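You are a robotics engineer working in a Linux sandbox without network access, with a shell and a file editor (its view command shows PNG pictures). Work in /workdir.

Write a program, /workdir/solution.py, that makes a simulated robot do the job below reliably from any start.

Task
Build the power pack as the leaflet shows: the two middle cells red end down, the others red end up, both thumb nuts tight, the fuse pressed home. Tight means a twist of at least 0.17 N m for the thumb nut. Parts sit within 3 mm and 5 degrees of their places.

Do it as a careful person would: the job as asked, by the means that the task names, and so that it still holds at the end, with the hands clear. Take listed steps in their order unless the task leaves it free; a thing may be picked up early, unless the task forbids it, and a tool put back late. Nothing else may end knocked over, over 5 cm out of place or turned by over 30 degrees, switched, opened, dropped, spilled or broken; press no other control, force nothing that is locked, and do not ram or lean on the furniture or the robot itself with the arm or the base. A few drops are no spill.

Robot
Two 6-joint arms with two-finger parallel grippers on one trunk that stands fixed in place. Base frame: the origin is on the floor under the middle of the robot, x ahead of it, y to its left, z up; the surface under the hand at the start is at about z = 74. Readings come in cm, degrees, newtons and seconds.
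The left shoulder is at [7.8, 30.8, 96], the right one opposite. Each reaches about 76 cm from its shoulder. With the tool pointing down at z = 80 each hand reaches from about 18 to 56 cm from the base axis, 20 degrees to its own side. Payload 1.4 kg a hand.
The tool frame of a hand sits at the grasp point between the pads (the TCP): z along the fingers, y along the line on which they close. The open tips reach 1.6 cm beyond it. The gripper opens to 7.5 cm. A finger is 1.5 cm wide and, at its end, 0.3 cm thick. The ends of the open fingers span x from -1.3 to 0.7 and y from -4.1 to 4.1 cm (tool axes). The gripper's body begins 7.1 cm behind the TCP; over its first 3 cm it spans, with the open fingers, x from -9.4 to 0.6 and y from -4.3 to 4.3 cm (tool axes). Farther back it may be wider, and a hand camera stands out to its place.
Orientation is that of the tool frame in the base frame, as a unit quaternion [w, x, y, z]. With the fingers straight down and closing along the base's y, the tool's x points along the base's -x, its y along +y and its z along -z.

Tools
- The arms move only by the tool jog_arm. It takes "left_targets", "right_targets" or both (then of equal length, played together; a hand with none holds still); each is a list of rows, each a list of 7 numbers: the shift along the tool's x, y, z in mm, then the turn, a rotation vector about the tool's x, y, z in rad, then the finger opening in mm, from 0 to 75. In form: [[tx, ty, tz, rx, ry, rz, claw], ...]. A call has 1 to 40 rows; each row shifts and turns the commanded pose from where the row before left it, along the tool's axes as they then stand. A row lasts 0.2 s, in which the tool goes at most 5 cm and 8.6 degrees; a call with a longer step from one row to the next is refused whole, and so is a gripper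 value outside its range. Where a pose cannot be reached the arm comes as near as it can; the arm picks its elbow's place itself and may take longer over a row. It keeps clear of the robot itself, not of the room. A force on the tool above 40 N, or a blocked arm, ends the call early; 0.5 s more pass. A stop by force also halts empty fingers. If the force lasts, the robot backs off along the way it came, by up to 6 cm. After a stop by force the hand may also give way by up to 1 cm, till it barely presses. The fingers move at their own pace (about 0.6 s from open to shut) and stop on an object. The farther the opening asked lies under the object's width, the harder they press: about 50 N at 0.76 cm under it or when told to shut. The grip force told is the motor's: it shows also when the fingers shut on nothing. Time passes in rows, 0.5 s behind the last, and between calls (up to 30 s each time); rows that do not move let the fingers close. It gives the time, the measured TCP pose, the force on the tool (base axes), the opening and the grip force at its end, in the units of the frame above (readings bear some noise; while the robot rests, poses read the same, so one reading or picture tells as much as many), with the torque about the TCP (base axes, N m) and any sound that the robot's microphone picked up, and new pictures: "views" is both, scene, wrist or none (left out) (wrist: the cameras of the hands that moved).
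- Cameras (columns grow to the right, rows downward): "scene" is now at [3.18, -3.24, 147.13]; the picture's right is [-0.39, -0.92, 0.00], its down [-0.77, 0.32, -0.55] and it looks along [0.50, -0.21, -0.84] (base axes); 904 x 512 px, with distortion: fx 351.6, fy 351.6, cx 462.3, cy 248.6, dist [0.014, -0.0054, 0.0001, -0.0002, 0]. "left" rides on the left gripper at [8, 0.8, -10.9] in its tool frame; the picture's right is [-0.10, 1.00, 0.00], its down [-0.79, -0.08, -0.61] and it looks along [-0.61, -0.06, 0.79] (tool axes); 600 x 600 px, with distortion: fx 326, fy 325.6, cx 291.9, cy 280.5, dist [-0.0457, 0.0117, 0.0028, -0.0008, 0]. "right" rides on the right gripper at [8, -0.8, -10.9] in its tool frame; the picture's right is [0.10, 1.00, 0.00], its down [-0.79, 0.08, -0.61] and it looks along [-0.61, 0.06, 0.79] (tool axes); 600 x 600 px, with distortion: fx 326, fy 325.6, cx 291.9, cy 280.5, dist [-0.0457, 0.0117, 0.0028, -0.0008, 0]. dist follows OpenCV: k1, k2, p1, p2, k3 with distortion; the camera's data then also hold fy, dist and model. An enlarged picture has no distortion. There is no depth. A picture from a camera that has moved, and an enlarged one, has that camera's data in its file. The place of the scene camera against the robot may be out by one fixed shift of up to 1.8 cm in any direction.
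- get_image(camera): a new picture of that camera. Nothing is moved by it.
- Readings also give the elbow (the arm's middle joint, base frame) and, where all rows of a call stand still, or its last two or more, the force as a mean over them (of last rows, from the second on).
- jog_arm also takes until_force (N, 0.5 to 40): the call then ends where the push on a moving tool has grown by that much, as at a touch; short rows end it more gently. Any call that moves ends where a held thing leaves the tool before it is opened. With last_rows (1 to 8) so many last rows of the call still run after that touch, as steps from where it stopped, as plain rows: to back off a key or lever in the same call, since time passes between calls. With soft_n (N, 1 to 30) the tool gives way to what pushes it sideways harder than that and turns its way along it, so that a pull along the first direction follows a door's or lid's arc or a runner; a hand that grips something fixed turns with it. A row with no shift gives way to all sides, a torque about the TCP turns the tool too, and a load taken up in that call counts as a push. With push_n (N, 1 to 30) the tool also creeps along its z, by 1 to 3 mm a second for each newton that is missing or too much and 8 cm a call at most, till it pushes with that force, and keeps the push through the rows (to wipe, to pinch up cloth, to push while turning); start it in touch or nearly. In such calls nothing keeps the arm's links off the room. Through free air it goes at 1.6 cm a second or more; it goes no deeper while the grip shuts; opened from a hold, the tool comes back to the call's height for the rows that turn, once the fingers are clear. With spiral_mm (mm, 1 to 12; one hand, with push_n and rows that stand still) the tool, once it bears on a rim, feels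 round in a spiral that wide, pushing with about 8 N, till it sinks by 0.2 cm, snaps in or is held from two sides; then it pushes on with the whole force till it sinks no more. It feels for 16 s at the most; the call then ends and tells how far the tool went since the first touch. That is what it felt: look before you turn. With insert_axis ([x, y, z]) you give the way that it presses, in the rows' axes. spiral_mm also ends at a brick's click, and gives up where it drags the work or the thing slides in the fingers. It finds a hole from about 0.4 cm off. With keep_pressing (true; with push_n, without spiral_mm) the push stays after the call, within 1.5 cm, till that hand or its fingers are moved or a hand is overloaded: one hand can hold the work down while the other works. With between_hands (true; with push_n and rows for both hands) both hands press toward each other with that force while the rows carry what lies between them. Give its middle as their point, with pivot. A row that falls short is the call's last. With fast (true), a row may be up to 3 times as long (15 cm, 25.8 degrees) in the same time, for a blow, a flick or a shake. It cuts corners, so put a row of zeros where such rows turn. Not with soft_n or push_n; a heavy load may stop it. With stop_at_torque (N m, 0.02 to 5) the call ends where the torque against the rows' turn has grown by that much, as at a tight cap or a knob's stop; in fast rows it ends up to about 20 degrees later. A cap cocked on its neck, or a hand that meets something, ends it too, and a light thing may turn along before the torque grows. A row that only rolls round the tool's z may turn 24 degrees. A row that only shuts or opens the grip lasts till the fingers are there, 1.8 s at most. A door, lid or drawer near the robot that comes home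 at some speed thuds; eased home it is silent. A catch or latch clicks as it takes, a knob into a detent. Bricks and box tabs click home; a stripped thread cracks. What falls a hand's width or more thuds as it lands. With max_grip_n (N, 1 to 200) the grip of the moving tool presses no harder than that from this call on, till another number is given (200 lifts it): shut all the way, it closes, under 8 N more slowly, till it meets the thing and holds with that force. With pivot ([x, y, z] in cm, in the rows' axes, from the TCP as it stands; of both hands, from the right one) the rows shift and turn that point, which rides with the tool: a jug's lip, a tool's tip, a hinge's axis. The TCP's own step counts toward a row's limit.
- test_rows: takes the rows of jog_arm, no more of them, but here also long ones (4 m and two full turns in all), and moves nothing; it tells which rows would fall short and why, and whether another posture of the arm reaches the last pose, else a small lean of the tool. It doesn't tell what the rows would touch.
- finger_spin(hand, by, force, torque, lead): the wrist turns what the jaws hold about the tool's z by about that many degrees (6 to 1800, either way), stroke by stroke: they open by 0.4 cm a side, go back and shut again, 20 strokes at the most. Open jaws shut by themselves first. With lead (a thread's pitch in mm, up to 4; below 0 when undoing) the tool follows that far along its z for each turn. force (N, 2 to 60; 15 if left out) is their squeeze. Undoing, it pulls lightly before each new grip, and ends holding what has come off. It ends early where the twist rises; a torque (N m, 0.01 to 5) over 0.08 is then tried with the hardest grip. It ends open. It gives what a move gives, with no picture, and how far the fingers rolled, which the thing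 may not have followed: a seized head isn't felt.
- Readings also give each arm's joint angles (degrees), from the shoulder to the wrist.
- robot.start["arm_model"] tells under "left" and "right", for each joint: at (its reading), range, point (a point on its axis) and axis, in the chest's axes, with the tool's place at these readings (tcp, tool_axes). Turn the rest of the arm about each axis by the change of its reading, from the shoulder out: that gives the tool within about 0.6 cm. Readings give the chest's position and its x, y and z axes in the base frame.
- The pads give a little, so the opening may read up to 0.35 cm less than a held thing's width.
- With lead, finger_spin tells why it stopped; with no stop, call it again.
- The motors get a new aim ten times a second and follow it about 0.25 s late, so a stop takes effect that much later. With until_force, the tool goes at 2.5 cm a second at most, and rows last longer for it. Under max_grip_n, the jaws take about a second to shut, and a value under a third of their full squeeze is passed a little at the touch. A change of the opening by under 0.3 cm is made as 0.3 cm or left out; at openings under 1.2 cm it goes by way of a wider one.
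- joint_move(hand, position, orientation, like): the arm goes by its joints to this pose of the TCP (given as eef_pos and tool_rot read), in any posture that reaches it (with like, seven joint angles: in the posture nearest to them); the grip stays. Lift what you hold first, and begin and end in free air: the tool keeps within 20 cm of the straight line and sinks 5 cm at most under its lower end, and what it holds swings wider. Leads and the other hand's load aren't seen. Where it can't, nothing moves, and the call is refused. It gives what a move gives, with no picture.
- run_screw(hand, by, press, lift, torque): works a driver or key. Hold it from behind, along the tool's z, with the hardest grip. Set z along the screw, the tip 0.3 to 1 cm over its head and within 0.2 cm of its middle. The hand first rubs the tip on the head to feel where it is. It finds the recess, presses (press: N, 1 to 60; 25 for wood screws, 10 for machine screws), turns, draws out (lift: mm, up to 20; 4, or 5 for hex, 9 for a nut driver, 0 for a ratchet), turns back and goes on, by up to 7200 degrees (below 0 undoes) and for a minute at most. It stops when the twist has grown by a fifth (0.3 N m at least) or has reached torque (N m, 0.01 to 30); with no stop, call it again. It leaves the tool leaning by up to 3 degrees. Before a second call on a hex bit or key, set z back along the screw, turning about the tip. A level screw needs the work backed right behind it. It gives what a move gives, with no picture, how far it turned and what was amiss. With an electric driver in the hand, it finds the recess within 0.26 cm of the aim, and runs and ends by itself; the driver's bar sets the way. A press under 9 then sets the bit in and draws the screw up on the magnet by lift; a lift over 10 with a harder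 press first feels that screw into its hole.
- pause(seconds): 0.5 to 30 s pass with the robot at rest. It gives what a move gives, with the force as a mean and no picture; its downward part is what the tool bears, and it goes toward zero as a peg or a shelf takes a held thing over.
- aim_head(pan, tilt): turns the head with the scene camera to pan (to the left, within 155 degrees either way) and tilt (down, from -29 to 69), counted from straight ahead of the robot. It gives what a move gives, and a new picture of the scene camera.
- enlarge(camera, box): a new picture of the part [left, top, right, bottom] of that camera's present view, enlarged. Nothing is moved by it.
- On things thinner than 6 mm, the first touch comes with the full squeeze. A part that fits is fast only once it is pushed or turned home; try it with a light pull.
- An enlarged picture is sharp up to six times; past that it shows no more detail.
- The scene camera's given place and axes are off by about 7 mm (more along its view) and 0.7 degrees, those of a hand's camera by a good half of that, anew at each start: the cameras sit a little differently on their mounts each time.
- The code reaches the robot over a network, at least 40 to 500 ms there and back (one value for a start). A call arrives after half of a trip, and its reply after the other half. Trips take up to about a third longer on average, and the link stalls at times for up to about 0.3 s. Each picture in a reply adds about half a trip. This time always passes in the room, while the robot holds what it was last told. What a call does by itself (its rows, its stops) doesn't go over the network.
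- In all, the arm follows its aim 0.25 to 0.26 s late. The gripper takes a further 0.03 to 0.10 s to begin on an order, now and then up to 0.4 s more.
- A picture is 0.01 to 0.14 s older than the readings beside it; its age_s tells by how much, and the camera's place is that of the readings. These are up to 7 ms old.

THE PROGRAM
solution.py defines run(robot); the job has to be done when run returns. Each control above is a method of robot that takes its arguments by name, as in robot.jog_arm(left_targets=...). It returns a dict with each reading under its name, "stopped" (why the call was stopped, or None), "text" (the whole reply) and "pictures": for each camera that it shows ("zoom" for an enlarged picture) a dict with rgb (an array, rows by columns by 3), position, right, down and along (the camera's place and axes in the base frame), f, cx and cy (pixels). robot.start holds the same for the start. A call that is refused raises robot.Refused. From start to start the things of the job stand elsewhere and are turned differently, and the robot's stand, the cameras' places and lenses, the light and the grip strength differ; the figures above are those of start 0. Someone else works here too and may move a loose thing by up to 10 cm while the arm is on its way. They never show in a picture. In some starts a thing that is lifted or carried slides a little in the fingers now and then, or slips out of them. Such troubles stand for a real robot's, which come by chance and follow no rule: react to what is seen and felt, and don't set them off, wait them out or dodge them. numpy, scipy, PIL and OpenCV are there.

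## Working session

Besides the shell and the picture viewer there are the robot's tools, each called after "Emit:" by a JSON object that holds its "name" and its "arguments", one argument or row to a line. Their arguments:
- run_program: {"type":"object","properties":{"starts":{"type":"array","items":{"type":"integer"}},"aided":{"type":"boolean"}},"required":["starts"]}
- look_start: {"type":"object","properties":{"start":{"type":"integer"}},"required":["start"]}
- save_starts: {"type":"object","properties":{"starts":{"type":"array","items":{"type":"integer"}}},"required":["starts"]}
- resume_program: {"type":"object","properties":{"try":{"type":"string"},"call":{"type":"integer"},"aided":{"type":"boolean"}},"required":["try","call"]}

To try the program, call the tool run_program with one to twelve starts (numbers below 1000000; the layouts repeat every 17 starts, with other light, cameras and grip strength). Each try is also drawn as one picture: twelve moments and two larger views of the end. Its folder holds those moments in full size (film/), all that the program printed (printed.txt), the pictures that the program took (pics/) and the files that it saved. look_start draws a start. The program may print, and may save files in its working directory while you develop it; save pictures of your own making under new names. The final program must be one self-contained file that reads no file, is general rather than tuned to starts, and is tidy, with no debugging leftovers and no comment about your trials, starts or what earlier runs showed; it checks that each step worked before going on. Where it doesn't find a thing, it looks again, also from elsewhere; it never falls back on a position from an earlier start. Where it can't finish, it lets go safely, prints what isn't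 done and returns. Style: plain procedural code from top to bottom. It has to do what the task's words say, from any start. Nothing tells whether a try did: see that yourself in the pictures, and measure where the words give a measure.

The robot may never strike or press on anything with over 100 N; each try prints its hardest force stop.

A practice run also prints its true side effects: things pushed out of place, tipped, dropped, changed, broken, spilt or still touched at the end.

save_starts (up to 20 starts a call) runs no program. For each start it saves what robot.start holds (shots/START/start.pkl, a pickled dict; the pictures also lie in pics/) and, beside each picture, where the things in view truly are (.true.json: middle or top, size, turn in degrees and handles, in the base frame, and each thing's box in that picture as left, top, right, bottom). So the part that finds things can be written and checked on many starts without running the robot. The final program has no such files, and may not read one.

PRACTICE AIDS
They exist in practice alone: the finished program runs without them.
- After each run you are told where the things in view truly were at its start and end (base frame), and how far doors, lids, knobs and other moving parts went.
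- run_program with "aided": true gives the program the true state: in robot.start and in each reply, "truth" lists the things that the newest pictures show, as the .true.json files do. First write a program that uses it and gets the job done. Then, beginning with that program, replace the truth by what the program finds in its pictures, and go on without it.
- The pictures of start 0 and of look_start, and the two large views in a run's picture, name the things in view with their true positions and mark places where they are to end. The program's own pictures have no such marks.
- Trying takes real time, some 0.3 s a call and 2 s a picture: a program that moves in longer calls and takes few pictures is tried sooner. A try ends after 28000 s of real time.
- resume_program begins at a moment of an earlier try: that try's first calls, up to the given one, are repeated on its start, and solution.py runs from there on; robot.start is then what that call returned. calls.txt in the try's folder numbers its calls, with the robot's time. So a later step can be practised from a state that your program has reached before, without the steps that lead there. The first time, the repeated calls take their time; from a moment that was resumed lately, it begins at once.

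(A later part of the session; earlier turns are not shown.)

```bash
cd /workdir/dev; cat src/d_kin.py src/e_arm.py
```

```text
# ----------------------------------------------------------------------------- the arms' geometry
# Joint angles are counted as on the right arm, with the wrist's sideways joint from its middle.
# The true angles are the readings plus OFFSET, which is found by calibration.

SIDE = {"left": 1, "right": -1}
OTHER = {"left": "right", "right": "left"}
LOW = np.array([-120, -60, 28, -86, -84, -115.0])
HIGH = np.array([120, 112, 171, 86, 84, 115.0])
OFFSET = {hand: np.zeros(6) for hand in SIDE}
AXES = (2, 1, 1, 1, 0, 2)


def link_frames(hand, q):
    """The frames of the six joints and of the tool."""
    steps = [pose(rz(q[0]), (6, 30 * SIDE[hand], 96)), pose(ry(q[1]), (2, 0, 0)), pose(ry(q[2]), (0, 0, 26.4)),
             pose(ry(q[3]), (-6, 0, 24.5)), pose(rx(q[4]), (0, 0, 7.4)), pose(rz(q[5])), pose(p=(4.4, 0, 16.625))]
    frames = [steps[0]]
    for step in steps[1:]:
        frames.append(frames[-1] @ step)
    return frames


def forward(hand, q):
    return link_frames(hand, q)[-1]


def jacobian(hand, q):
    """The tool's shift (cm) and turn (degrees) in base axes for a degree of each joint."""
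    frames = link_frames(hand, q)
    axes = np.array([F[:3, a] for F, a in zip(frames, AXES)])
    arms = frames[-1][:3, 3] - np.array([F[:3, 3] for F in frames[:6]])
    return np.r_[np.radians(np.cross(axes, arms).T), axes.T]


def inverse(hand, T):
    """The joint angles for a tool pose, or None where it is too far."""
    wrist = T[:3, 3] - T[:3, :3] @ (4.4, 0, 16.625) - (6, 30 * SIDE[hand], 96)
    q1 = np.degrees(np.arctan2(wrist[1], wrist[0]))
    M = rz(-q1) @ T[:3, :3]
    pitch = np.degrees(np.arctan2(M[0, 2], M[2, 2])) % 360
    q5 = np.degrees(np.arcsin(np.clip(-M[1, 2], -1, 1)))
    N = (ry(pitch) @ rx(q5)).T @ M
    out = np.hypot(wrist[0], wrist[1]) - 2 - 7.4 * np.sin(np.radians(pitch))
    up = wrist[2] - 7.4 * np.cos(np.radians(pitch))
    forearm = np.hypot(24.5, 6)
    c = (out ** 2 + up ** 2 - 26.4 ** 2 - forearm ** 2) / (2 * 26.4 * forearm)
    if abs(c) > 1:
        return None
    bend = np.arccos(c)
    q2 = np.degrees(np.arctan2(out, up) - np.arctan2(forearm * np.sin(bend), 26.4 + forearm * c))
    q3 = np.degrees(bend + np.arctan2(6, 24.5))
    return np.array([q1, q2, q3, pitch - q2 - q3, q5, np.degrees(np.arctan2(N[1, 0], N[0, 0]))])


def room(hand, T):
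    """How many degrees the joints keep from their limits at a tool pose; negative where it is out of reach."""
    q = inverse(hand, T)
    return -90.0 if q is None else float(np.minimum(q - OFFSET[hand] - LOW, HIGH + OFFSET[hand] - q).min())


def pointing(yaw, lean=0.0):
    """The tool pointing down with its camera toward -x, its tip leaning away from the camera, then turned by yaw."""
    return rz(yaw) @ ry(180 - lean)


def read_pose(reply, hand):
    w, x, y, z = reply[hand + "_tool_rot"]
    return pose(Rotation.from_quat([x, y, z, w]).as_matrix(), reply[hand + "_eef_pos"])


# ----------------------------------------------------------------------------- driving the arms
# The joints lag behind their aim by a band of friction. Every move leads each joint by that band,
# and ends by taking the lead away, so that the arm does not creep on.

BAND = np.array([0.35, 0.72, 0.72, 0.62, 0.68, 0.62])
LAG = np.array([0.05, 0.1, 0.08, 0.17, 0.17, 0.17])
STIFFNESS = np.array([1.4, 1.4, 1.4, 0.175, 0.175, 0.12])
ROW_TIME = 0.2


class Trouble(Exception):
    """A step did not go as planned."""


def need(fact, trouble):
    if not fact:
        raise Trouble(trouble)


def make_arm(robot, hand):
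    """An arm's state: its true joint angles q, its aim in the readings' terms, how far it sags, and what it holds."""
    read, lens = inverse(hand, read_pose(robot.start, hand)), robot.start["pictures"][hand]
    mount = inv(read_pose(robot.start, hand)) @ camera_frame(lens)
    return dict(robot=robot, hand=hand, q=read, aim=read, offset=OFFSET[hand], band=BAND.copy(), sag=np.zeros(6),
                lens=lens, mount=mount, given_mount=mount, claw=7.5, claw_told=7.5, width=robot.start[hand + "_grip_width"], held=None)


def tool(arm):
    return forward(arm["hand"], arm["q"])


def take_reply(arm, reply):
    read = inverse(arm["hand"], read_pose(reply, arm["hand"]))
    if read is None:
        read = np.array(reply[arm["hand"] + "_joint angles"])[[0, 1, 3, 4, 5, 6]] - (0, 0, 0, 0, 90, 0)
        read[[0, 4, 5]] *= -SIDE[arm["hand"]]
    arm.update(q=read + arm["offset"], width=reply[arm["hand"] + "_grip_width"], reply=reply)
    arm["snap_heard"] = arm.get("snap_heard") or "snap" in reply["text"]


def send(arm, aims, **options):
    """Sends a series of joint aims as rows, after one for the fingers if they are to move. Gives why the arm stopped early, or None."""
    hand, rows, ends, last = arm["hand"], [], [], arm["aim"]
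    stride = 3 if options.get("fast") else 1
    for aim in [last] * (arm["claw"] != arm["claw_told"]) + list(aims):
        d = difference(forward(hand, last), forward(hand, aim))
        n = int(max(np.linalg.norm(d[:3]) / 4.8, np.degrees(np.linalg.norm(d[3:])) / 8.3) / stride) + 1
        for k in range(n):
            d = difference(*(forward(hand, last + (aim - last) * j / n) for j in (k, k + 1)))
            rows.append([*(10 * d[:3]).tolist(), *d[3:].tolist(), 10 * float(arm["claw"])])
        ends += between(last, aim, n)
        last = aim
    for first in range(0, len(rows), 40):
        arm.update(aim=ends[first:first + 40][-1], claw_told=arm["claw"])
        reply = arm["robot"].jog_arm(**{hand + "_targets": rows[first:first + 40]}, views="none", **options)
        take_reply(arm, reply)
        stopped = reply["stopped"] or ("it fell short" if "out of reach" in reply["text"] else None)
        if stopped:
            take_reply(arm, arm["robot"].pause(seconds=0.8))
            arm["aim"] = arm["q"] - arm["offset"] - arm["sag"]
            return stopped
    return None


def drive(arm, path, wait=2, free=True, press=0.0, **options):
    """Follows joint angles, one set to a row, bearing straight down with press newtons.

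    In free air, the miss at the end is learnt from."""
    path = np.r_[[arm["q"]], path]
    load = -press * np.degrees(jacobian(arm["hand"], path[-1])[2]) / 100 / STIFFNESS
    speed = np.gradient(np.r_[path, path[-1:]], axis=0)[:-1] / ROW_TIME
    speed[[0, -1]] = 0
    way, run, aims = np.zeros(6), np.zeros(6), []
    for k, q in enumerate(path):
        step = path[min(k + 1, len(path) - 1)] - path[max(k - 1, 0)]
        turned = (abs(step) > 0.04) & (np.sign(step) != way)
        way = np.where(turned, np.sign(step), way)
        run = np.where(turned, 0, run) + abs(q - path[max(k - 1, 0)])
        band = arm["band"] + (0, 0.95 * max(np.sin(np.radians(q[1])), 0), 0, 0, 0, 0)
        aims.append(q + way * band + LAG * speed[k])
    stopped = send(arm, np.array(aims + aims[-1:] * wait + [path[-1]]) + load - arm["offset"] - arm["sag"], **options)
    if free and not stopped:
        lost = arm["q"] - path[-1]
        arm["aim"] = arm["aim"] + np.where(abs(lost) > 4, lost, 0)
        miss = np.where(run > 0.7, arm["q"] - path[-1], 0).clip(-0.8, 0.8)
        arm["sag"] = np.clip(arm["sag"] + 0.6 * miss, -3, 3)
        arm["band"] = np.clip(arm["band"] - 0.1 * way * miss, 0.6 * BAND, 1.6 * BAND)
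    need(not has_lost(arm) and "left the tool" not in str(stopped), "something has slipped out of the %s hand" % arm["hand"])
    return stopped


def has_lost(arm):
    """Whether the fingers have shut further than what they were holding would let them."""
    return arm["held"] and arm["width"] < max(arm["grip"]["width"] - 0.7, 0.35)


def renew_aim(arm):
    """Makes the place where an arm stands its aim. Rows only tell changes, so the aim as reckoned here may drift."""
    hand, reply = arm["hand"], arm["reply"]
    with contextlib.suppress(arm["robot"].Refused):
        arm["reply"] = arm["robot"].joint_move(hand=hand, position=list(reply[hand + "_eef_pos"]),
                                               orientation=list(reply[hand + "_tool_rot"]), like=list(reply[hand + "_joint angles"]))
        arm.update(aim=arm["q"] - arm["offset"], sag=np.zeros(6))
        take_reply(arm, arm["reply"])


def between(a, b, n=None):
    """Joint angles on the way from a to b, without a."""
    n = n or int(abs(b - a).max() / 3) + 1
    return [a + (b - a) * k / n for k in range(1, n + 1)]


def straight(hand, A, B):
    """Joint angles along a straight line between two tool poses, or None where it leaves the arm's reach."""
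    d = difference(A, B)
    n = int(max(np.linalg.norm(d[:3]), np.degrees(np.linalg.norm(d[3:])) / 3)) + 1
    path = [inverse(hand, nudge(A, d * k / n)) for k in range(1, n + 1)]
    return None if any(q is None for q in path) else path


def paced(arm, path, speed):
    """One set of joint angles to a row along a path, easing in and out of speed (cm/s)."""
    path = np.r_[[arm["q"]], path]
    poses = [forward(arm["hand"], q) for q in path]
    steps = np.array([difference(A, B) for A, B in zip(poses, poses[1:])])
    rows = np.max([np.linalg.norm(steps[:, :3], axis=1) / (speed * ROW_TIME),
                   np.degrees(np.linalg.norm(steps[:, 3:], axis=1)) / min(7.2, 0.7 * speed),
                   abs(np.diff(path, axis=0)).max(1) / 9], axis=0)
    done = np.r_[0, np.cumsum(rows + 1e-6)]
    n = int(done[-1] + 2.6)
    pace = np.minimum(1, np.minimum(np.arange(n) + 1.2, np.arange(n)[::-1] + 0.7) / 2.2)
    return np.array([np.interp(np.cumsum(pace) / pace.sum() * done[-1], done, joint) for joint in path.T]).T


def set_fingers(arm, opening):
    arm["claw"] = float(np.clip(opening, 0, 7.5))
    send(arm, [arm["aim"]])


def steering(arm, goal):
    """The changes of the turret, shoulder, wrist and roll that take the held part to the place and heading of goal.

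    Also gives the part's shift for a degree of each joint."""
    T, J, used = tool(arm) @ arm["hold"], jacobian(arm["hand"], arm["q"]), [0, 1, 3, 5]
    shift = J[:3] + np.cross(np.radians(J[3:].T), T[:3, 3] - tool(arm)[:3, 3]).T
    miss = np.r_[goal[:3, 3] - T[:3, 3], np.degrees(rotvec(goal[:3, :3] @ T[:3, :3].T))[2]]
    change = np.zeros(6)
    change[used] = np.linalg.solve(np.r_[shift, J[5:]][:, used], miss)
    return change, shift


def trim(arm, goal, span, within):
    """Sets the joints so that lowering the shoulder alone takes the held part, out to span, to the pose goal.

    Joints stick when they are moved by a little, so those that are off back away and come in afresh.
    Tells whether any had to."""
    change, shift = steering(arm, goal)
    sideways = np.linalg.norm(shift - np.outer(shift[:, 1], shift[2] / shift[2, 1]), axis=0)
    off = abs(change) * (sideways + (0, 0, 0, 0, 0, np.radians(span))) > within
    if off.any():
        there = arm["q"] + off * change
        away = there + off * (0.9, 0, 0, np.copysign(1.7, shift[2, 3]), 0, 1.4)
        drive(arm, between(arm["q"], away, 2) + [away] + between(away, there, 4))
    return off.any()


def dip(arm, goal, depth):
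    """Lowers the shoulder alone, until the held part is by depth below the pose goal."""
    change, shift = steering(arm, goal)
    drive(arm, between(arm["q"], arm["q"] + (0, change[1] - depth / shift[2, 1], 0, 0, 0, 0), 4), free=False)


def hover(arm, T, height):
    """Goes to where the shoulder alone lowers the tool by height to T. The turret has play, so it comes from one side."""
    q = inverse(arm["hand"], T)
    need(q is not None, "a place is out of the %s arm's reach" % arm["hand"])
    q[1] += height / jacobian(arm["hand"], q)[2, 1]
    away = q + (0.9, -1.2, 0, 0, 0, 0)
    drive(arm, [*paced(arm, between(arm["q"], away), 6), *between(away, q, 4)])


# ----------------------------------------------------------------------------- room for the hands

def body_of(solids):
    """Solids gathered for distance tests."""
    points, planes = [], []
    for s in solids:
        edges = s["edges"][:, :3]
        points.append(move_points(s["frame"], edges[::1 + len(edges) // 110]))
        planes.append(s["planes"] * (1, 1, 1, -1) @ inv(s["frame"]))
    sizes = np.array([len(p) for p in planes])
    return dict(points=np.concatenate(points), planes=np.concatenate(planes), starts=np.cumsum(sizes) - sizes)


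def outside(body, points):
    """How far the nearest of the points lies outside a body; a little less than that by its corners."""
    if not len(points):
        return np.inf
    heights = body["planes"][:, :3] @ points.T + body["planes"][:, 3:]
    return float(np.maximum.reduceat(heights, body["starts"]).min())


@functools.lru_cache(200)
def hand_solids(opening):
    return fingers(opening) + PALM + WRIST


@functools.lru_cache(200)
def hand_body(opening):
    return body_of(hand_solids(opening))


def moved(body, T):
    points = move_points(T, body["points"])
    return dict(body, points=points, planes=body["planes"] @ inv(T), low=points.min(0), high=points.max(0))


def gap(body, obstacles, enough=3.0):
    """The room between a body and other bodies, counted no further than enough."""
    for other in obstacles:
        if enough > 0 and (other["low"] < body["high"] + enough).all() and (other["high"] > body["low"] - enough).all():
            for a, b in ((body, other), (other, body)):
                near = ((b["points"] > a["low"] - enough) & (b["points"] < a["high"] + enough)).all(1)
                enough = min(enough, outside(a, b["points"][near]))
    return enough
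```

```bash
cd /workdir/dev; cat exp/common.py exp/full.py exp/drop_tail.py; cat dr.sh rs.sh lg.sh; cat t_seek2.py
```

```text
import pickle,time,os,sys,base64,zlib
np.set_printoptions(precision=2,suppress=True,linewidth=200)
NAME={'base':'pack base','cell':'cell','frame':'spacer frame','wide cap':'wide contact cap','narrow cap':'narrow contact cap','board':'protection board','nut':'thumb nut','fuse':'fuse'}
DBG=dict(t=0,n=0,calls=0,truth=None,pics=[],shots=True,keep=False)
LOG=open('log.txt','w')
def log(*a): print('[%d|%.0f]'%(DBG['calls'],DBG['t']),*a,file=LOG,flush=True)
def say(*a): log(*a); print('[%.0f]'%DBG['t'],*a)
class Spy:
    def __init__(s,r): s.r=r; s.start=r.start; s.Refused=r.Refused
    def __getattr__(s,k):
        f=getattr(s.r,k)
        def g(**kw):
            out=f(**kw); DBG['calls']+=1; DBG['t']=out.get('time_s',DBG['t']); DBG['last']=out
            if out.get('truth'): DBG['truth']=out['truth']
            if out.get('stopped'): log('STOP',k,out['stopped'])
            extra=[l for l in out.get('text','').split('\n') if not l.startswith(('time_s','left_','right_','chest','head','right joints','left joints','stopped','picture','zoom')) and l.strip()]
            if k=='jog_arm' and extra: log('TEXT',' | '.join(extra)[:300])
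            for key in out:
                if 'sound' in key or 'heard' in key: log('SOUND',out[key])
            return out
        return g
def truth(name,t=None,all=False):
    t=t or DBG['truth'] or []; t=t['things'] if isinstance(t,dict) else t
    return [x for x in t if all or x['name']==name]
def tpose(t): return pose(rz(t['yaw']),(*t['centre'][:2],t['foot_top_z'][0]))
def dd(A,B):
    d=difference(A,B); return np.r_[d[:3],np.degrees(d[3:])].round(2)
def shot(pic,items,label):
    if not DBG['shots']: return
    im=(255*(np.clip(pic['image'],0,255)/255)**.8).astype(np.uint8)[...,::-1].copy(); view=inv(pic['frame'])
    for k,(shape,T,others) in enumerate(items):
        p,o,c,b=contour(shape,view@T,others)
        for u in project(pic,move_points(view@T,p)):
            if abs(u).max()<5000: cv2.circle(im,(int(u[0]*16),int(u[1]*16)),14,[(255,0,255),(0,255,255),(255,255,0)][k%3],-1,cv2.LINE_AA,4)
    cv2.putText(im,'%d %s'%(DBG['calls'],label),(5,22),0,.7,(0,255,255),2)
    DBG['n']+=1
    if DBG.get('keep'): pickle.dump((dict(pic,image=pic['image'].round().clip(0,255).astype(np.uint8),items=None),items,label,DBG.get('seats')),open('p%03d.pkl'%DBG['n'],'wb'))
    cv2.imwrite('d%03d_%d.jpg'%(DBG['n'],DBG['calls']),im,[1,85])
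_fit=fit; _track=track
def fit(picture,shape,T,about,spread,others,reaches=(.6,.25)):
    out=_fit(picture,shape,T,about,spread,others,reaches); DBG['fits']=DBG.get('fits',[])[-20:]+[(out[1],out[0],shape,others)]; return out
def track(picture,shape,T,turns,reach,things,spread,axes=np.eye(3),slack=0.25):
    out=_track(picture,shape,T,turns,reach,things,spread,axes,slack)
    if 'own' in picture: DBG['tracks']=DBG.get('tracks',[])[-1:]+[(picture,shape,T,turns,reach,[dict(t) for t in things],spread,axes,slack)]
    return out
def dump(bench):
    save(bench,'end%d'%DBG['calls']); pickle.dump(DBG.get('tracks'),open('tracks%d.pkl'%DBG['calls'],'wb'))
def traced(name):
    f=globals()[name]
    def g(*a,**k):
        log('>',name,*[x.get('hand') or x.get('name') or x.get('kind') for x in a if isinstance(x,dict) and 'things' not in x and 'image' not in x])
        return f(*a,**k)
    globals()[name]=g
for _n in ('pick_up','put_down','hand_over','slide_base','survey','clear_hands','tighten','tamp','drag','renew_aim'): traced(_n)
def best_fit(T):
    c=[f for f in DBG['fits'] if np.allclose(f[1],T,atol=2e-3)]
    return c[-1] if c else max(DBG['fits'],key=lambda f:f[0])
_see_hold=see_hold
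def see_hold(bench,arm,picture,margin=.05):
    DBG['fits']=[]; h=arm['hold']
    try: return _see_hold(bench,arm,picture,margin)
    finally:
        s,T,shape,others=best_fit(tool(arm)@arm['hold'])
        log('  hold',arm['held']['kind'],'score',[round(f[0],2) for f in DBG['fits']],'change',dd(np.eye(4),arm['hold']@inv(h)),'vs grip',dd(np.eye(4),arm['hold']@arm['grip']['tool']),'w',arm['width'])
        picture['items']=[(shape,T,others)]
        if picture['f']>650 or s<.6: shot(picture,picture['items'],'hold %.2f'%s)
_see_pack=see_pack
def see_pack(bench,picture,reach=0.0):
    DBG['fits']=[]; B=bench['base']['pose']; DBG['seats']=[(t['kind'],t['seat']) for t in mounted(bench)]
    try: _see_pack(bench,picture,reach)
    finally:
        s,T,shape,others=best_fit(bench['base']['pose'])
        log('  pack score',[round(f[0],2) for f in DBG['fits']],'change',dd(B@pose(p=5*UP),bench['base']['pose']@pose(p=5*UP)))
        shot(picture,picture.get('items',[])+[(shape,T,others)],'pack %.2f'%s)
_locate=locate
def locate(bench,picture,thing,reach):
    DBG['fits']=[]; A=thing['pose']; ok=_locate(bench,picture,thing,reach)
    if DBG['fits']:
        s,T,shape,others=best_fit(thing['pose'])
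        log('  locate',thing['kind'],ok,[round(f[0],2) for f in DBG['fits']],'moved',thing['pose'][:3,3]-A[:3,3],'turn',dd(A,thing['pose'])[3:],'at',thing['pose'][:3,3])
        if reach>1.5: shot(picture,[(shape,T,others)],'locate %.2f'%s)
    return ok
_grasp=grasp
def grasp(arm,part,grip,T,up,rise):
    try: _grasp(arm,part,grip,T,up,rise)
    finally: log('  grasp',arm['hand'],part['kind'],'lean',grip['lean'],'miss',dd(tool(arm),T),'w',arm['width'],'q',arm['q'].round())
def save(bench,name):
    b=dict(bench,robot=None,arms=[dict(a,robot=None,reply=None,lens=dict(a['lens'],rgb=np.zeros(a['lens']['rgb'].shape[:2]+(0,)))) for a in bench['arms']])
    pickle.dump((b,DBG['calls']),open('%s.pkl'%name,'wb')); log('SAVED',name,'call',DBG['calls'])
def load(robot,path):
    b,DBG['calls']=pickle.loads(zlib.decompress(base64.b64decode(STATE))) if path is None else pickle.load(open(path,'rb'))
    b['robot']=robot
    for t in b['things']:
        t['pose']=rigid(t['pose'])
        if 'seat' in t: t['seat']=rigid(t['seat']); t.setdefault('step',min(STEPS,key=lambda s:np.linalg.norm((s['seat']-t['seat'])[:3,3])+99*(s['kind']!=t['kind']))['name'])
    for a in b['arms']:
        a.setdefault('sag',np.zeros(6)); a.setdefault('claw_told',a['claw']); a['robot']=robot; OFFSET[a['hand']]=a['offset']
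        if a['held']: a['grip']=GRIPS[a['held']['kind']][a['grip']['name']]
    return b
_overview=overview
def overview(robot):
    p=_overview(robot); pickle.dump(dict(pic=dict(p,rgb=p['rgb'].round().astype(np.uint8)),truth=truth(None,all=True)),open('ov%d.pkl'%DBG['calls'],'wb')); return p
def seat_miss(bench,arm,seat):
    P=inv(bench['base']['pose'])@tool(arm)@arm['hold']
    return np.r_[P[:3,3]-seat[:3,3],np.degrees(rotvec(P[:3,:3]@seat[:3,:3].T))].round(2)
_enter=enter
def enter(bench,arm,step,seat,shift):
    ok=_enter(bench,arm,step,seat,shift); log(' ENTER',step['name'],np.round(shift,2),ok,seat_miss(bench,arm,seat),arm['reply'][arm['hand']+'_force']); return ok
_sink=sink
def sink(bench,arm,seat):
    ok=_sink(bench,arm,seat); log(' SINK',ok,seat_miss(bench,arm,seat),arm['reply'][arm['hand']+'_force']); return ok
_print=print
def print(*a,**k):
    if 'file' not in k and a and a[0]=='Trouble:':
        log('TROUBLE',*a[1:]); import traceback; log('   at',' < '.join('%s'%f.name for f in traceback.extract_tb(sys.exc_info()[2])[::-1] if f.name not in('g','need')))
        if DBG.get('bench'): dump(DBG['bench'])
        return _print('[%.0f] T:'%DBG['t'],str(a[1])[:70])
    _print(*a,**k)
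_trim=trim
def trim(arm,goal,span,within):
    c,s=steering(arm,goal); log('   trim',(c*np.linalg.norm(s-np.outer(s[:,1],s[2]/s[2,1]),axis=0))[[0,3]],c[5].round(2)); return _trim(arm,goal,span,within)
_seat_error=seat_error
def seat_error(bench,arm,part):
    DBG['fits']=[]; r=_seat_error(bench,arm,part); log(' SEAT',part['kind'],r[0],'tilt %.1f'%r[1],[round(f[0],2) for f in DBG['fits']]); return r
_swing=swing
def swing(arm,nut,turns,heights=(0,),press=0.0):
    _swing(arm,nut,turns,heights,press); r=arm['reply']; h=arm['hand']
    at=turn_of(arm,nut,np.array(turns,float))
    log('   swing',np.round(turns),'P',press,'at %.1f'%at,'w',arm['width'],'off',dd(on_nut(nut,at),tool(arm))[:3],r[h+'_force'],'T',r[h+'_ft_torque'][2])
_see_nut=see_nut
def see_nut(bench,arm,nut,swung=0):
    _see_nut(bench,arm,nut,swung); B=bench['base']['pose']; log('  nut left %.3f'%(nut['seat'][2,3]-NUT_HOME),B[:2,3],np.degrees(np.arctan2(B[1,0],B[0,0])).round(1),nut.get('twists'))
_plan_slide=plan_slide
def plan_slide(bench):
    t=time.time(); path,parts=_plan_slide(bench); f=lambda B:(B[:2,3].round(1),np.degrees(np.arctan2(B[1,0],B[0,0])).round(),round(awkwardness(B),1))
    log('PLAN',f(bench['base']['pose']),path and f(path[-1]),[(p['kind'],p['pose'][:2,3].round()) for p in parts],'%.1fs'%(time.time()-t)); return path,parts
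def light(pic): return dict(pic,image=pic['image'].round().clip(0,255).astype(np.uint8),covered=pic['covered'].astype(np.uint8),items=None)
_seek=seek
def seek(picture,kind,things,place,guesses=()):
    t=time.process_time(); T,s=_seek(picture,kind,things,place,guesses)
    pickle.dump((light(picture),kind,[dict(x) for x in things],place,T,s),open('seek%d.pkl'%DBG['calls'],'wb'))
    log('  SEEK',kind,'near',place.round(1),'score %.2f'%s,*(() if T is None else (middle_of(dict(kind=kind,pose=T)).round(1),'up',T[:3,2])),'cpu %.0f'%(time.process_time()-t),'TRUE',[np.round(x['centre'],1).tolist() for x in truth(NAME[kind]) if np.hypot(*(np.array(x['centre'][:2])-place[:2]))<9])
    shot(picture,[] if T is None else [(KINDS[kind]['shape'],T,in_sight(picture,T,10,things))],'seek %.2f'%s); return T,s
_size_up=size_up
def size_up(bench,part,eye):
    DBG['fits']=[]; a=middle_of(part); _size_up(bench,part,eye); m=middle_of(part)
    log('  SIZE',part['kind'],a.round(1),'to',m.round(2),'up',part['pose'][:3,2],'TRUE',[np.round(x['centre'],2).tolist() for x in truth(NAME[part['kind']]) if np.linalg.norm(np.array(x['centre'])-m)<4])
_look_for=look_for
def look_for(bench,arm,kinds):
    p=hand_picture(arm,0,0,np.inf); pickle.dump((light(p),missing(bench,kinds),[dict(x) for x in bench['things']],bench['table'],truth(None,all=True)),open('wide%d.pkl'%DBG['calls'],'wb'))
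    _look_for(bench,arm,kinds)
FROM=['/workdir/runs/047_start11/t235.pkl','/workdir/runs/047_start12/t217.pkl',]
_persist=persist; _open=open_bench; _run=run; _solve=solve_offsets; _find=find_missing
def solve_offsets(arms,sightings,base):
    r=_solve(arms,sightings,base); log('  calib',len(sightings),'rms %.2f'%r[1],r[0][:3,3]); return r
def find_missing(bench,picture,kinds):
    n=len(bench['things']); _find(bench,picture,kinds)
    log('  found',[(t['kind'],middle_of(t).round(1).tolist()) for t in bench['things'][n:]],'missing',missing(bench,COUNTS))
    shot(picture,[(shape_of(t),t['pose'],[]) for t in bench['things'] if np.linalg.norm(t['pose'][:3,3]-picture['frame'][:3,3])>15 and (inv(picture['frame'])@t['pose'])[2,3]>10],'find')
def open_bench(robot,arms):
    if FROM:
        b=load(robot,min(FROM,key=lambda f:sum(abs(a['q']-a['offset']-inverse(a['hand'],read_pose(robot.start,a['hand']))).sum()+abs(a['width']-robot.start[a['hand']+'_grip_width']) for a in pickle.load(open(f,'rb'))[0]['arms']))); DBG['skip']=b.get('done',0); DBG['bench']=b
        for a in b['arms']: a['lens']=dict(a['lens'],rgb=np.zeros((600,600,0)))
        if b.get('trouble'): DBG['retry']=True
        b.setdefault('last_seen',{})
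        return b
    b=DBG['bench']=_open(robot,arms); b['done']=0; save(b,'s0'); return b
def persist(bench,action,*d):
    if DBG.get('skip'): DBG['skip']-=1; return True
    if DBG.pop('retry',0): bench['trouble']=False; clear_hands(bench); survey(bench); holder(bench) or hunt(bench,missing(bench,PARTS),False)
    log('==',action.__name__,d and d[0]['name']); ok=_persist(bench,action,*d)
    if ok: bench['done']+=1; save(bench,'s%d'%bench['done'])
    return ok
def dump(bench):
    bench['trouble']=True; save(bench,'t%d'%DBG['calls']); bench['trouble']=False; pickle.dump(DBG.get('tracks'),open('tracks%d.pkl'%DBG['calls'],'wb'))
def run(robot):
    try: _run(Spy(robot))
    except Exception:
        import traceback; log(traceback.format_exc()); _print(traceback.format_exc()[-500:])
        if DBG.get('bench'): dump(DBG['bench'])
_make_arm=make_arm
def make_arm(robot,hand): return None if FROM else _make_arm(robot,hand)

# ---- injected slips
import inspect,random
RNG=random.Random(SEED+int(time.time()*1e3))
_clear=clear_hands
def clear_hands(bench):
    DBG['troubles']=DBG.get('troubles',0)+1
    if DBG['troubles']>4: raise RuntimeError('given up')
    _clear(bench)
_getattr=Spy.__getattr__
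def spy_get(s,k):
    f=_getattr(s,k)
    if k!='jog_arm': return f
    def g(**kw):
        b=DBG.get('bench'); ph=DBG.get('phase')
        if b and ph:
            hand='left' if 'left_targets' in kw else 'right'; arm=b['arms'][hand=='left']; rows=kw[hand+'_targets']
            st=[x.function for x in inspect.stack(0)]
            want={'lift':('pick_up','lift'),'fly':('bring','fly'),'near':('bring','fly'),'side':('bring','glide'),'down':('enter',),'trim':('trim',),'meet':('hand_over','fly')}[ph]
            if arm['held'] and arm['held']['kind']!='base' and len(rows)>5 and all(w in st for w in want) and (ph!='near' or len(rows)<40):
                n=len(rows)-3; i=RNG.randrange(max(n-7,1),n) if ph=='near' else RNG.randrange(1,n)
                rows=[list(r) for r in rows[:i+3]]
                for r in rows[i:]: r[6]=min(10*arm['width']+9,75)
                DBG['phase']=None
                f(**dict(kw,**{hand+'_targets':rows})); out=f(**{hand+'_targets':[[0]*7]*2},views='none')
                s.joint_move(hand=hand,position=list(out[hand+'_eef_pos']),orientation=list(out[hand+'_tool_rot']),like=list(out[hand+'_joint angles']))
                say('INJECT',ph,arm['held']['kind'],'row',i,'of',n+3,np.round(out[hand+'_eef_pos'],1))
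                return dict(out,stopped='the held thing left the tool')
        return f(**kw)
    return g
Spy.__getattr__=spy_get
_persist2=persist
def persist(bench,action,*d):
    if not DBG.get('skip') and d and action.__name__=='seat_part' and not DBG.get('retry'):
        k=d[0]['kind']; opts=PHASES or ['lift','fly','fly','near','near','down','down']+['side']*2*(k in('frame','wide cap','board'))+['meet']*2*(k=='fuse' or 'middle' in d[0]['name'])
        if PHASES=='low': opts=['lift','down','down']+['side']*(k in('frame','wide cap','board'))+['trim']*(k!='cell')
        DBG['phase']=RNG.choice(opts) if k!='cell' or RNG.random()<CELLP else None; DBG['troubles']=0
    if not DBG.get('skip') and bench['done']>=UNTIL: return False
    return _persist2(bench,action,*d)
#!/bin/bash
# dr.sh CELLP UNTIL PHASES [RUN ckpt ...] : build with injected slips
cd /workdir/dev; A=$1; B=$2; C=$3; shift; shift; shift; ./rs.sh "$@" | grep SAVED
(cat exp/full.py; echo "SEED=1; CELLP=$A; UNTIL=$B; PHASES=$C"; cat exp/drop_tail.py) > exp/drop.py; ./build.sh drop
#!/bin/bash
# rs.sh RUN checkpoint [RUN checkpoint ...] : builds for resume ; rs.sh alone: builds for a whole run
cd /workdir/dev; L=""
while [ -n "$1" ]; do L="$L'/workdir/runs/$1/$2.pkl',"; echo -n "$1 "; grep "SAVED $2 " ../runs/$1/log.txt; shift; shift; done
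sed -i "1s#.*#FROM=[$L]#" exp/full.py
./build.sh full
#!/bin/bash
# lg.sh RUN from to [grep -v pattern]
awk -F'[][|]' -v a=$2 -v b=$3 '$2>=a&&$2<=b' /workdir/runs/$1/log.txt | sed 's/np.float64//g; s/array//g; s/  */ /g; s/\[ /[/g' | grep -v "SAVED" | grep -Ev "${4:-XXXX}" | cut -c1-${W:-170}
exec(open('/workdir/dev/lib.py').read())
import re
cases=[]
for f in sorted(glob.glob('/workdir/runs/04[56]*/seek*.pkl')):
    run=f.split('/')[-2]; call=int(re.findall(r'seek(\d+)',f)[0])
    line=[l for l in open(os.path.dirname(f)+'/log.txt') if l.startswith('[%d|'%call) and 'SEEK' in l]
    if not line: continue
    true=eval(line[-1].split('TRUE')[1]); pic,kind,things,place,T,s=pickle.load(open(f,'rb'))
    cases.append((run,call,kind,true,round(s,2),None if T is None else middle_of(dict(kind=kind,pose=T)).round(1)))
import collections
print(collections.Counter((c[0],c[2],bool(c[3])) for c in cases))
for c in cases:
    if c[3] or c[4]>.6: print(*c)
pickle.dump(cases,open('/tmp/cases.pkl','wb'))
```

```bash
cd /workdir/dev; W=190 ./lg.sh 049_start12 330 520 "trim|pack score|TEXT" | head -90
```

```text
[330|790] grasp right wide cap lean -10 miss [0.03 -0.03 -0.08 -0.07 0.1 -0.11] w 5.85 q [7. 31. 127. 33. 3. -13.]
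[332|793] hold wide cap score [0.79, 0.86] change [-0.02 0.03 -0.02 -0.02 0.01 -0.17] vs grip [0. 0.03 -0.1 -0.02 0.11 -0.17] w 5.85
[333|797] > renew_aim right
[335|798] hold wide cap score [0.94, 0.94] change [0. -0. 0. 0. 0. -0.] vs grip [0. 0.03 -0.1 -0.02 0.11 -0.17] w 5.85
[338|805] hold wide cap score [0.83, 0.83] change [0. -0. 0. -0. 0. 0.] vs grip [0. 0.03 -0.1 -0.02 0.11 -0.17] w 5.85
[340|808] hold wide cap score [0.83, 0.83] change [-0. -0. -0. 0. -0. -0.] vs grip [0. 0.03 -0.1 -0.02 0.11 -0.17] w 5.85
[342|812] hold wide cap score [0.83, 0.83] change [0. 0. -0. 0. 0. -0.] vs grip [0. 0.03 -0.1 -0.02 0.11 -0.17] w 5.85
[344|816] hold wide cap score [0.83, 0.83] change [0. 0. -0. 0. -0. -0.] vs grip [0. 0.03 -0.1 -0.02 0.11 -0.17] w 5.85
[346|819] hold wide cap score [0.83, 0.83] change [0. -0. -0. -0. -0. -0.] vs grip [0. 0.03 -0.1 -0.02 0.11 -0.17] w 5.85
[347|822] ENTER wide cap [0 0] True [0.22 -0.06 0.02 -0.35 -0.59 -0.15] [-1.5, -1.5, 0.6]
[348|824] SINK True [0.05 -0.03 -0.03 -0.09 -0.2 -0.02] [1.8, 1.9, 1.1]
[351|828] SEAT wide cap [0.05 -0. 0.07] tilt 0.6 [0.78, 0.86]
[351|828] == seat_part narrow cap
[351|828] > drag narrow cap
[352|834] > renew_aim right
[354|835] locate narrow cap True [0.98] moved [-0.12 0.31 -0.07] turn [0.64 -0.36 0.42] at [56.55 -3.08 73.91]
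[361|850] locate narrow cap True [0.99] moved [-0.28 0.22 -0.05] turn [-0.04 0.08 1.36] at [53.72 -7.85 73.86]
[361|850] > pick_up narrow cap right
[362|856] > renew_aim right
[364|857] locate narrow cap True [0.99] moved [0.21 0.11 0.16] turn [-0.32 0.31 0.11] at [53.94 -7.73 74.02]
[364|857] > pick_up narrow cap right
[366|863] locate narrow cap True [0.98] moved [-0.16 -0.23 -0.05] turn [0.25 0.29 -0.25] at [53.78 -7.96 73.97]
[369|869] grasp right narrow cap lean 0 miss [-0.09 -0.15 0.06 0.23 0.12 0.04] w 2.44 q [20. 70. 46. 64. -0. 105.]
[371|872] hold narrow cap score [0.94, 1.0] change [0.04 0.03 -0.02 0.32 -0.35 -0.2 ] vs grip [-0.06 0.03 0.04 0.32 -0.23 -0.2 ] w 2.44
[371|872] > put_down right narrow cap
[372|880] > renew_aim right
[374|880] hold narrow cap score [0.53, 0.94] change [0. -0. 0.42 -0.02 -0.74 -0.34] vs grip [-0.05 0.03 0.46 0.3 -0.97 -0.54] w 2.41
[377|887] > pick_up narrow cap right
[379|893] locate narrow cap True [0.98] moved [-0.07 0.08 0.02] turn [0.38 0.99 0.6 ] at [34.73 4.01 74.18]
[381|897] grasp right narrow cap lean 0 miss [-0.03 -0.06 -0.07 0.16 0.02 -0.21] w 5.85 q [55. 52. 81. 47. -1. -80.]
[383|900] hold narrow cap score [0.13, 1.0] change [0.15 0.03 -0.02 0.03 0.07 -0.36] vs grip [0.13 0.03 -0.09 0.03 0.09 -0.36] w 5.85
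[385|905] hold narrow cap score [1.0] change [0. 0. -0. 0. -0. -0.] vs grip [0.13 0.03 -0.09 0.03 0.09 -0.36] w 5.85
[389|913] INJECT down narrow cap row 8 of 12 [37.3 -9.8 84. ]
[390|915] TROUBLE something has slipped out of the right hand
[390|915] at drive < hover < enter < enter < place_part < seat_part < persist
[390|915] > clear_hands
[394|921] > renew_aim right
[396|926] > renew_aim left
[397|927] > survey
[402|928] locate board True [0.89] moved [0.01 -0.01 -0. ] turn [0.07 0.09 -0.07] at [50.17 -24.35 73.97]
[402|928] locate rest True [0.91] moved [0.03 -0.02 -0.02] turn [0.21 0.23 0.09] at [47.86 -25.35 73.96]
[402|928] locate holder True [1.0] moved [-0.19 0.05 0.05] turn [0.09 -0. 0.45] at [47.7 15.11 74.13]
[402|928] locate fuse True [0.89] moved [0.03 -0.02 -0.05] turn [-0.39 -0.05 -0.09] at [39.44 -34.73 74.39]
[402|928] locate nut True [0.79, 0.79, 0.68, 0.66, 0.6, 0.62, 0.62, 0.61, 0.67, 0.57] moved [0.33 -0.12 -0.09] turn [-0.11 -0.04 1.5 ] at [30.33 5.99 74.21]
[402|928] locate nut True [0.78, 0.78, 0.64, 0.68, 0.64, 0.65, 0.59, 0.66, 0.63, 0.65] moved [0.2 -0.08 -0.06] turn [-0.16 0.28 2.2 ] at [29.18 -0.06 73.96]
[402|928] found [] missing ['narrow cap']
[406|940] SEEK narrow cap near [45.3 -14.3 76. ] score 0.83 [36.5 -11. 81.8] up [0.01 -0. 1. ] cpu 2 TRUE [[37.3, -10.5, 81.7]]
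[408|951] SEEK narrow cap near [36.5 -11. 81.8] score 0.65 [36.6 -10.8 81.4] up [-0.42 -0.22 -0.88] cpu 3 TRUE [[37.3, -10.5, 81.7]]
[408|951] SIZE narrow cap [36.5 -11. 81.8] to [36.61 -10.91 81.74] up [-0.42 -0.22 -0.88] TRUE [[37.3, -10.5, 81.7]]
[408|951] > pick_up narrow cap right
[410|959] locate narrow cap True [0.81, 0.48, 0.52, 0.28] moved [-0.1 0.02 0.12] turn [3.16 7.42 2.65] at [36.77 -10.76 82.39]
[413|966] grasp right narrow cap lean 20 miss [-0.02 0. 0.05 -0.26 0.56 0.09] w 5.88 q [33. 51. 70. 74. -1. -9.]
[415|968] hold narrow cap score [0.61, 0.94] change [0.05 0.07 -0.12 0.72 -0.6 0.33] vs grip [0.03 0.07 -0.07 0.71 -0.03 0.33] w 5.88
[415|968] > put_down right narrow cap
[415|968] > renew_aim right
[418|977] hold narrow cap score [0.95, 0.97] change [-0. 0. -0. 0. 0. 0.] vs grip [0.03 0.07 -0.07 0.71 -0.03 0.33] w 5.88
[421|984] > pick_up narrow cap left
[424|994] locate narrow cap True [0.96] moved [0.05 -0.05 -1.07] turn [-0.45 0.08 2. ] at [35.13 4.07 75.13]
[424|994] locate nut True [0.92] moved [0.29 -0.16 -0.29] turn [0.47 0.19 4.02] at [30.29 5.96 74.01]
[427|1001] grasp left narrow cap lean 20 miss [-0.08 -0.04 0.06 0.12 0.03 -0.03] w 2.44 q [-45. 40. 102. 37. -20. -87.]
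[429|1003] hold narrow cap score [0.95, 0.98] change [0.03 -0.01 -0.04 0.01 -0.18 0.03] vs grip [-0.05 -0.01 0.02 0.01 -0.15 0.03] w 2.44
[429|1003] > hand_over left None
[431|1009] hold narrow cap score [0.97] change [0. -0. -0. -0. 0. 0.] vs grip [-0.05 -0.01 0.02 0.01 -0.15 0.03] w 2.44
[432|1015] > renew_aim right
[434|1016] TROUBLE the right hand does not see the narrow cap that it is to take
[434|1016] at hand_over < fetch < place_part < seat_part < persist
[434|1016] > clear_hands
[436|1018] > renew_aim right
[438|1025] > renew_aim right
[439|1026] > renew_aim left
[441|1032] > survey
[446|1033] locate board True [0.9] moved [0.01 -0.01 -0. ] turn [0.05 0.08 -0.06] at [50.18 -24.35 73.97]
[446|1033] locate rest True [0.91] moved [0.02 -0.02 -0.01] turn [0.2 0.23 0.08] at [47.86 -25.35 73.97]
[446|1033] locate holder True [1.0] moved [-0.19 0.05 0.05] turn [0.09 -0.03 0.47] at [47.7 15.11 74.13]
[446|1033] locate fuse True [0.89] moved [0.03 -0.03 -0.06] turn [-0.33 -0.02 -0.1 ] at [39.44 -34.74 74.38]
[446|1033] locate nut True [0.76, 0.78, 0.66, 0.65, 0.63, 0.61, 0.63, 0.64, 0.64, 0.58, 0.64, 0.57, 0.65, 0.64, 0.64, 0.57, 0.65, 0.64] moved [0.15 0.07 -0.11] turn [-0.05 -0.19 -0.8 ] at [3
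[446|1033] locate nut True [0.78, 0.78, 0.65, 0.68, 0.67, 0.64, 0.6, 0.63, 0.65, 0.63] moved [0.2 -0.08 -0.05] turn [-0.16 0.26 2.12] at [29.18 -0.06 73.97]
[446|1033] found [] missing []
[446|1033] > put_down left
[448|1043] hold narrow cap score [1.0] change [0. 0. 0. 0. -0. 0.] vs grip [-0.05 -0.01 0.02 0.01 -0.15 0.03] w 2.44
[451|1050] > pick_up narrow cap left
[453|1053] locate narrow cap True [0.98] moved [-0.02 0.16 0.13] turn [-0.25 0.68 0.03] at [33.02 17.16 75.16]
[455|1058] grasp left narrow cap lean -10 miss [-0.02 0.11 0.03 -0.16 0.16 -0.02] w 2.44 q [-37. 36. 115. 36. -8. 53.]
[457|1060] hold narrow cap score [0.7, 0.99] change [0.04 -0.01 0.02 0.22 0.09 -0.33] vs grip [0.02 -0.01 0.05 0.22 0.26 -0.33] w 2.44
[457|1060] > hand_over left None
[457|1060] > renew_aim left
[460|1067] hold narrow cap score [0.46, 0.89] change [-0.27 -0.01 0.23 -0.31 4.35 0.4 ] vs grip [-0.25 -0.02 0.28 -0.1 4.61 0.06] w 2.44
[462|1073] TROUBLE the right hand does not see the narrow cap that it is to take
[462|1073] at hand_over < fetch < place_part < seat_part < persist
[462|1073] > clear_hands
```

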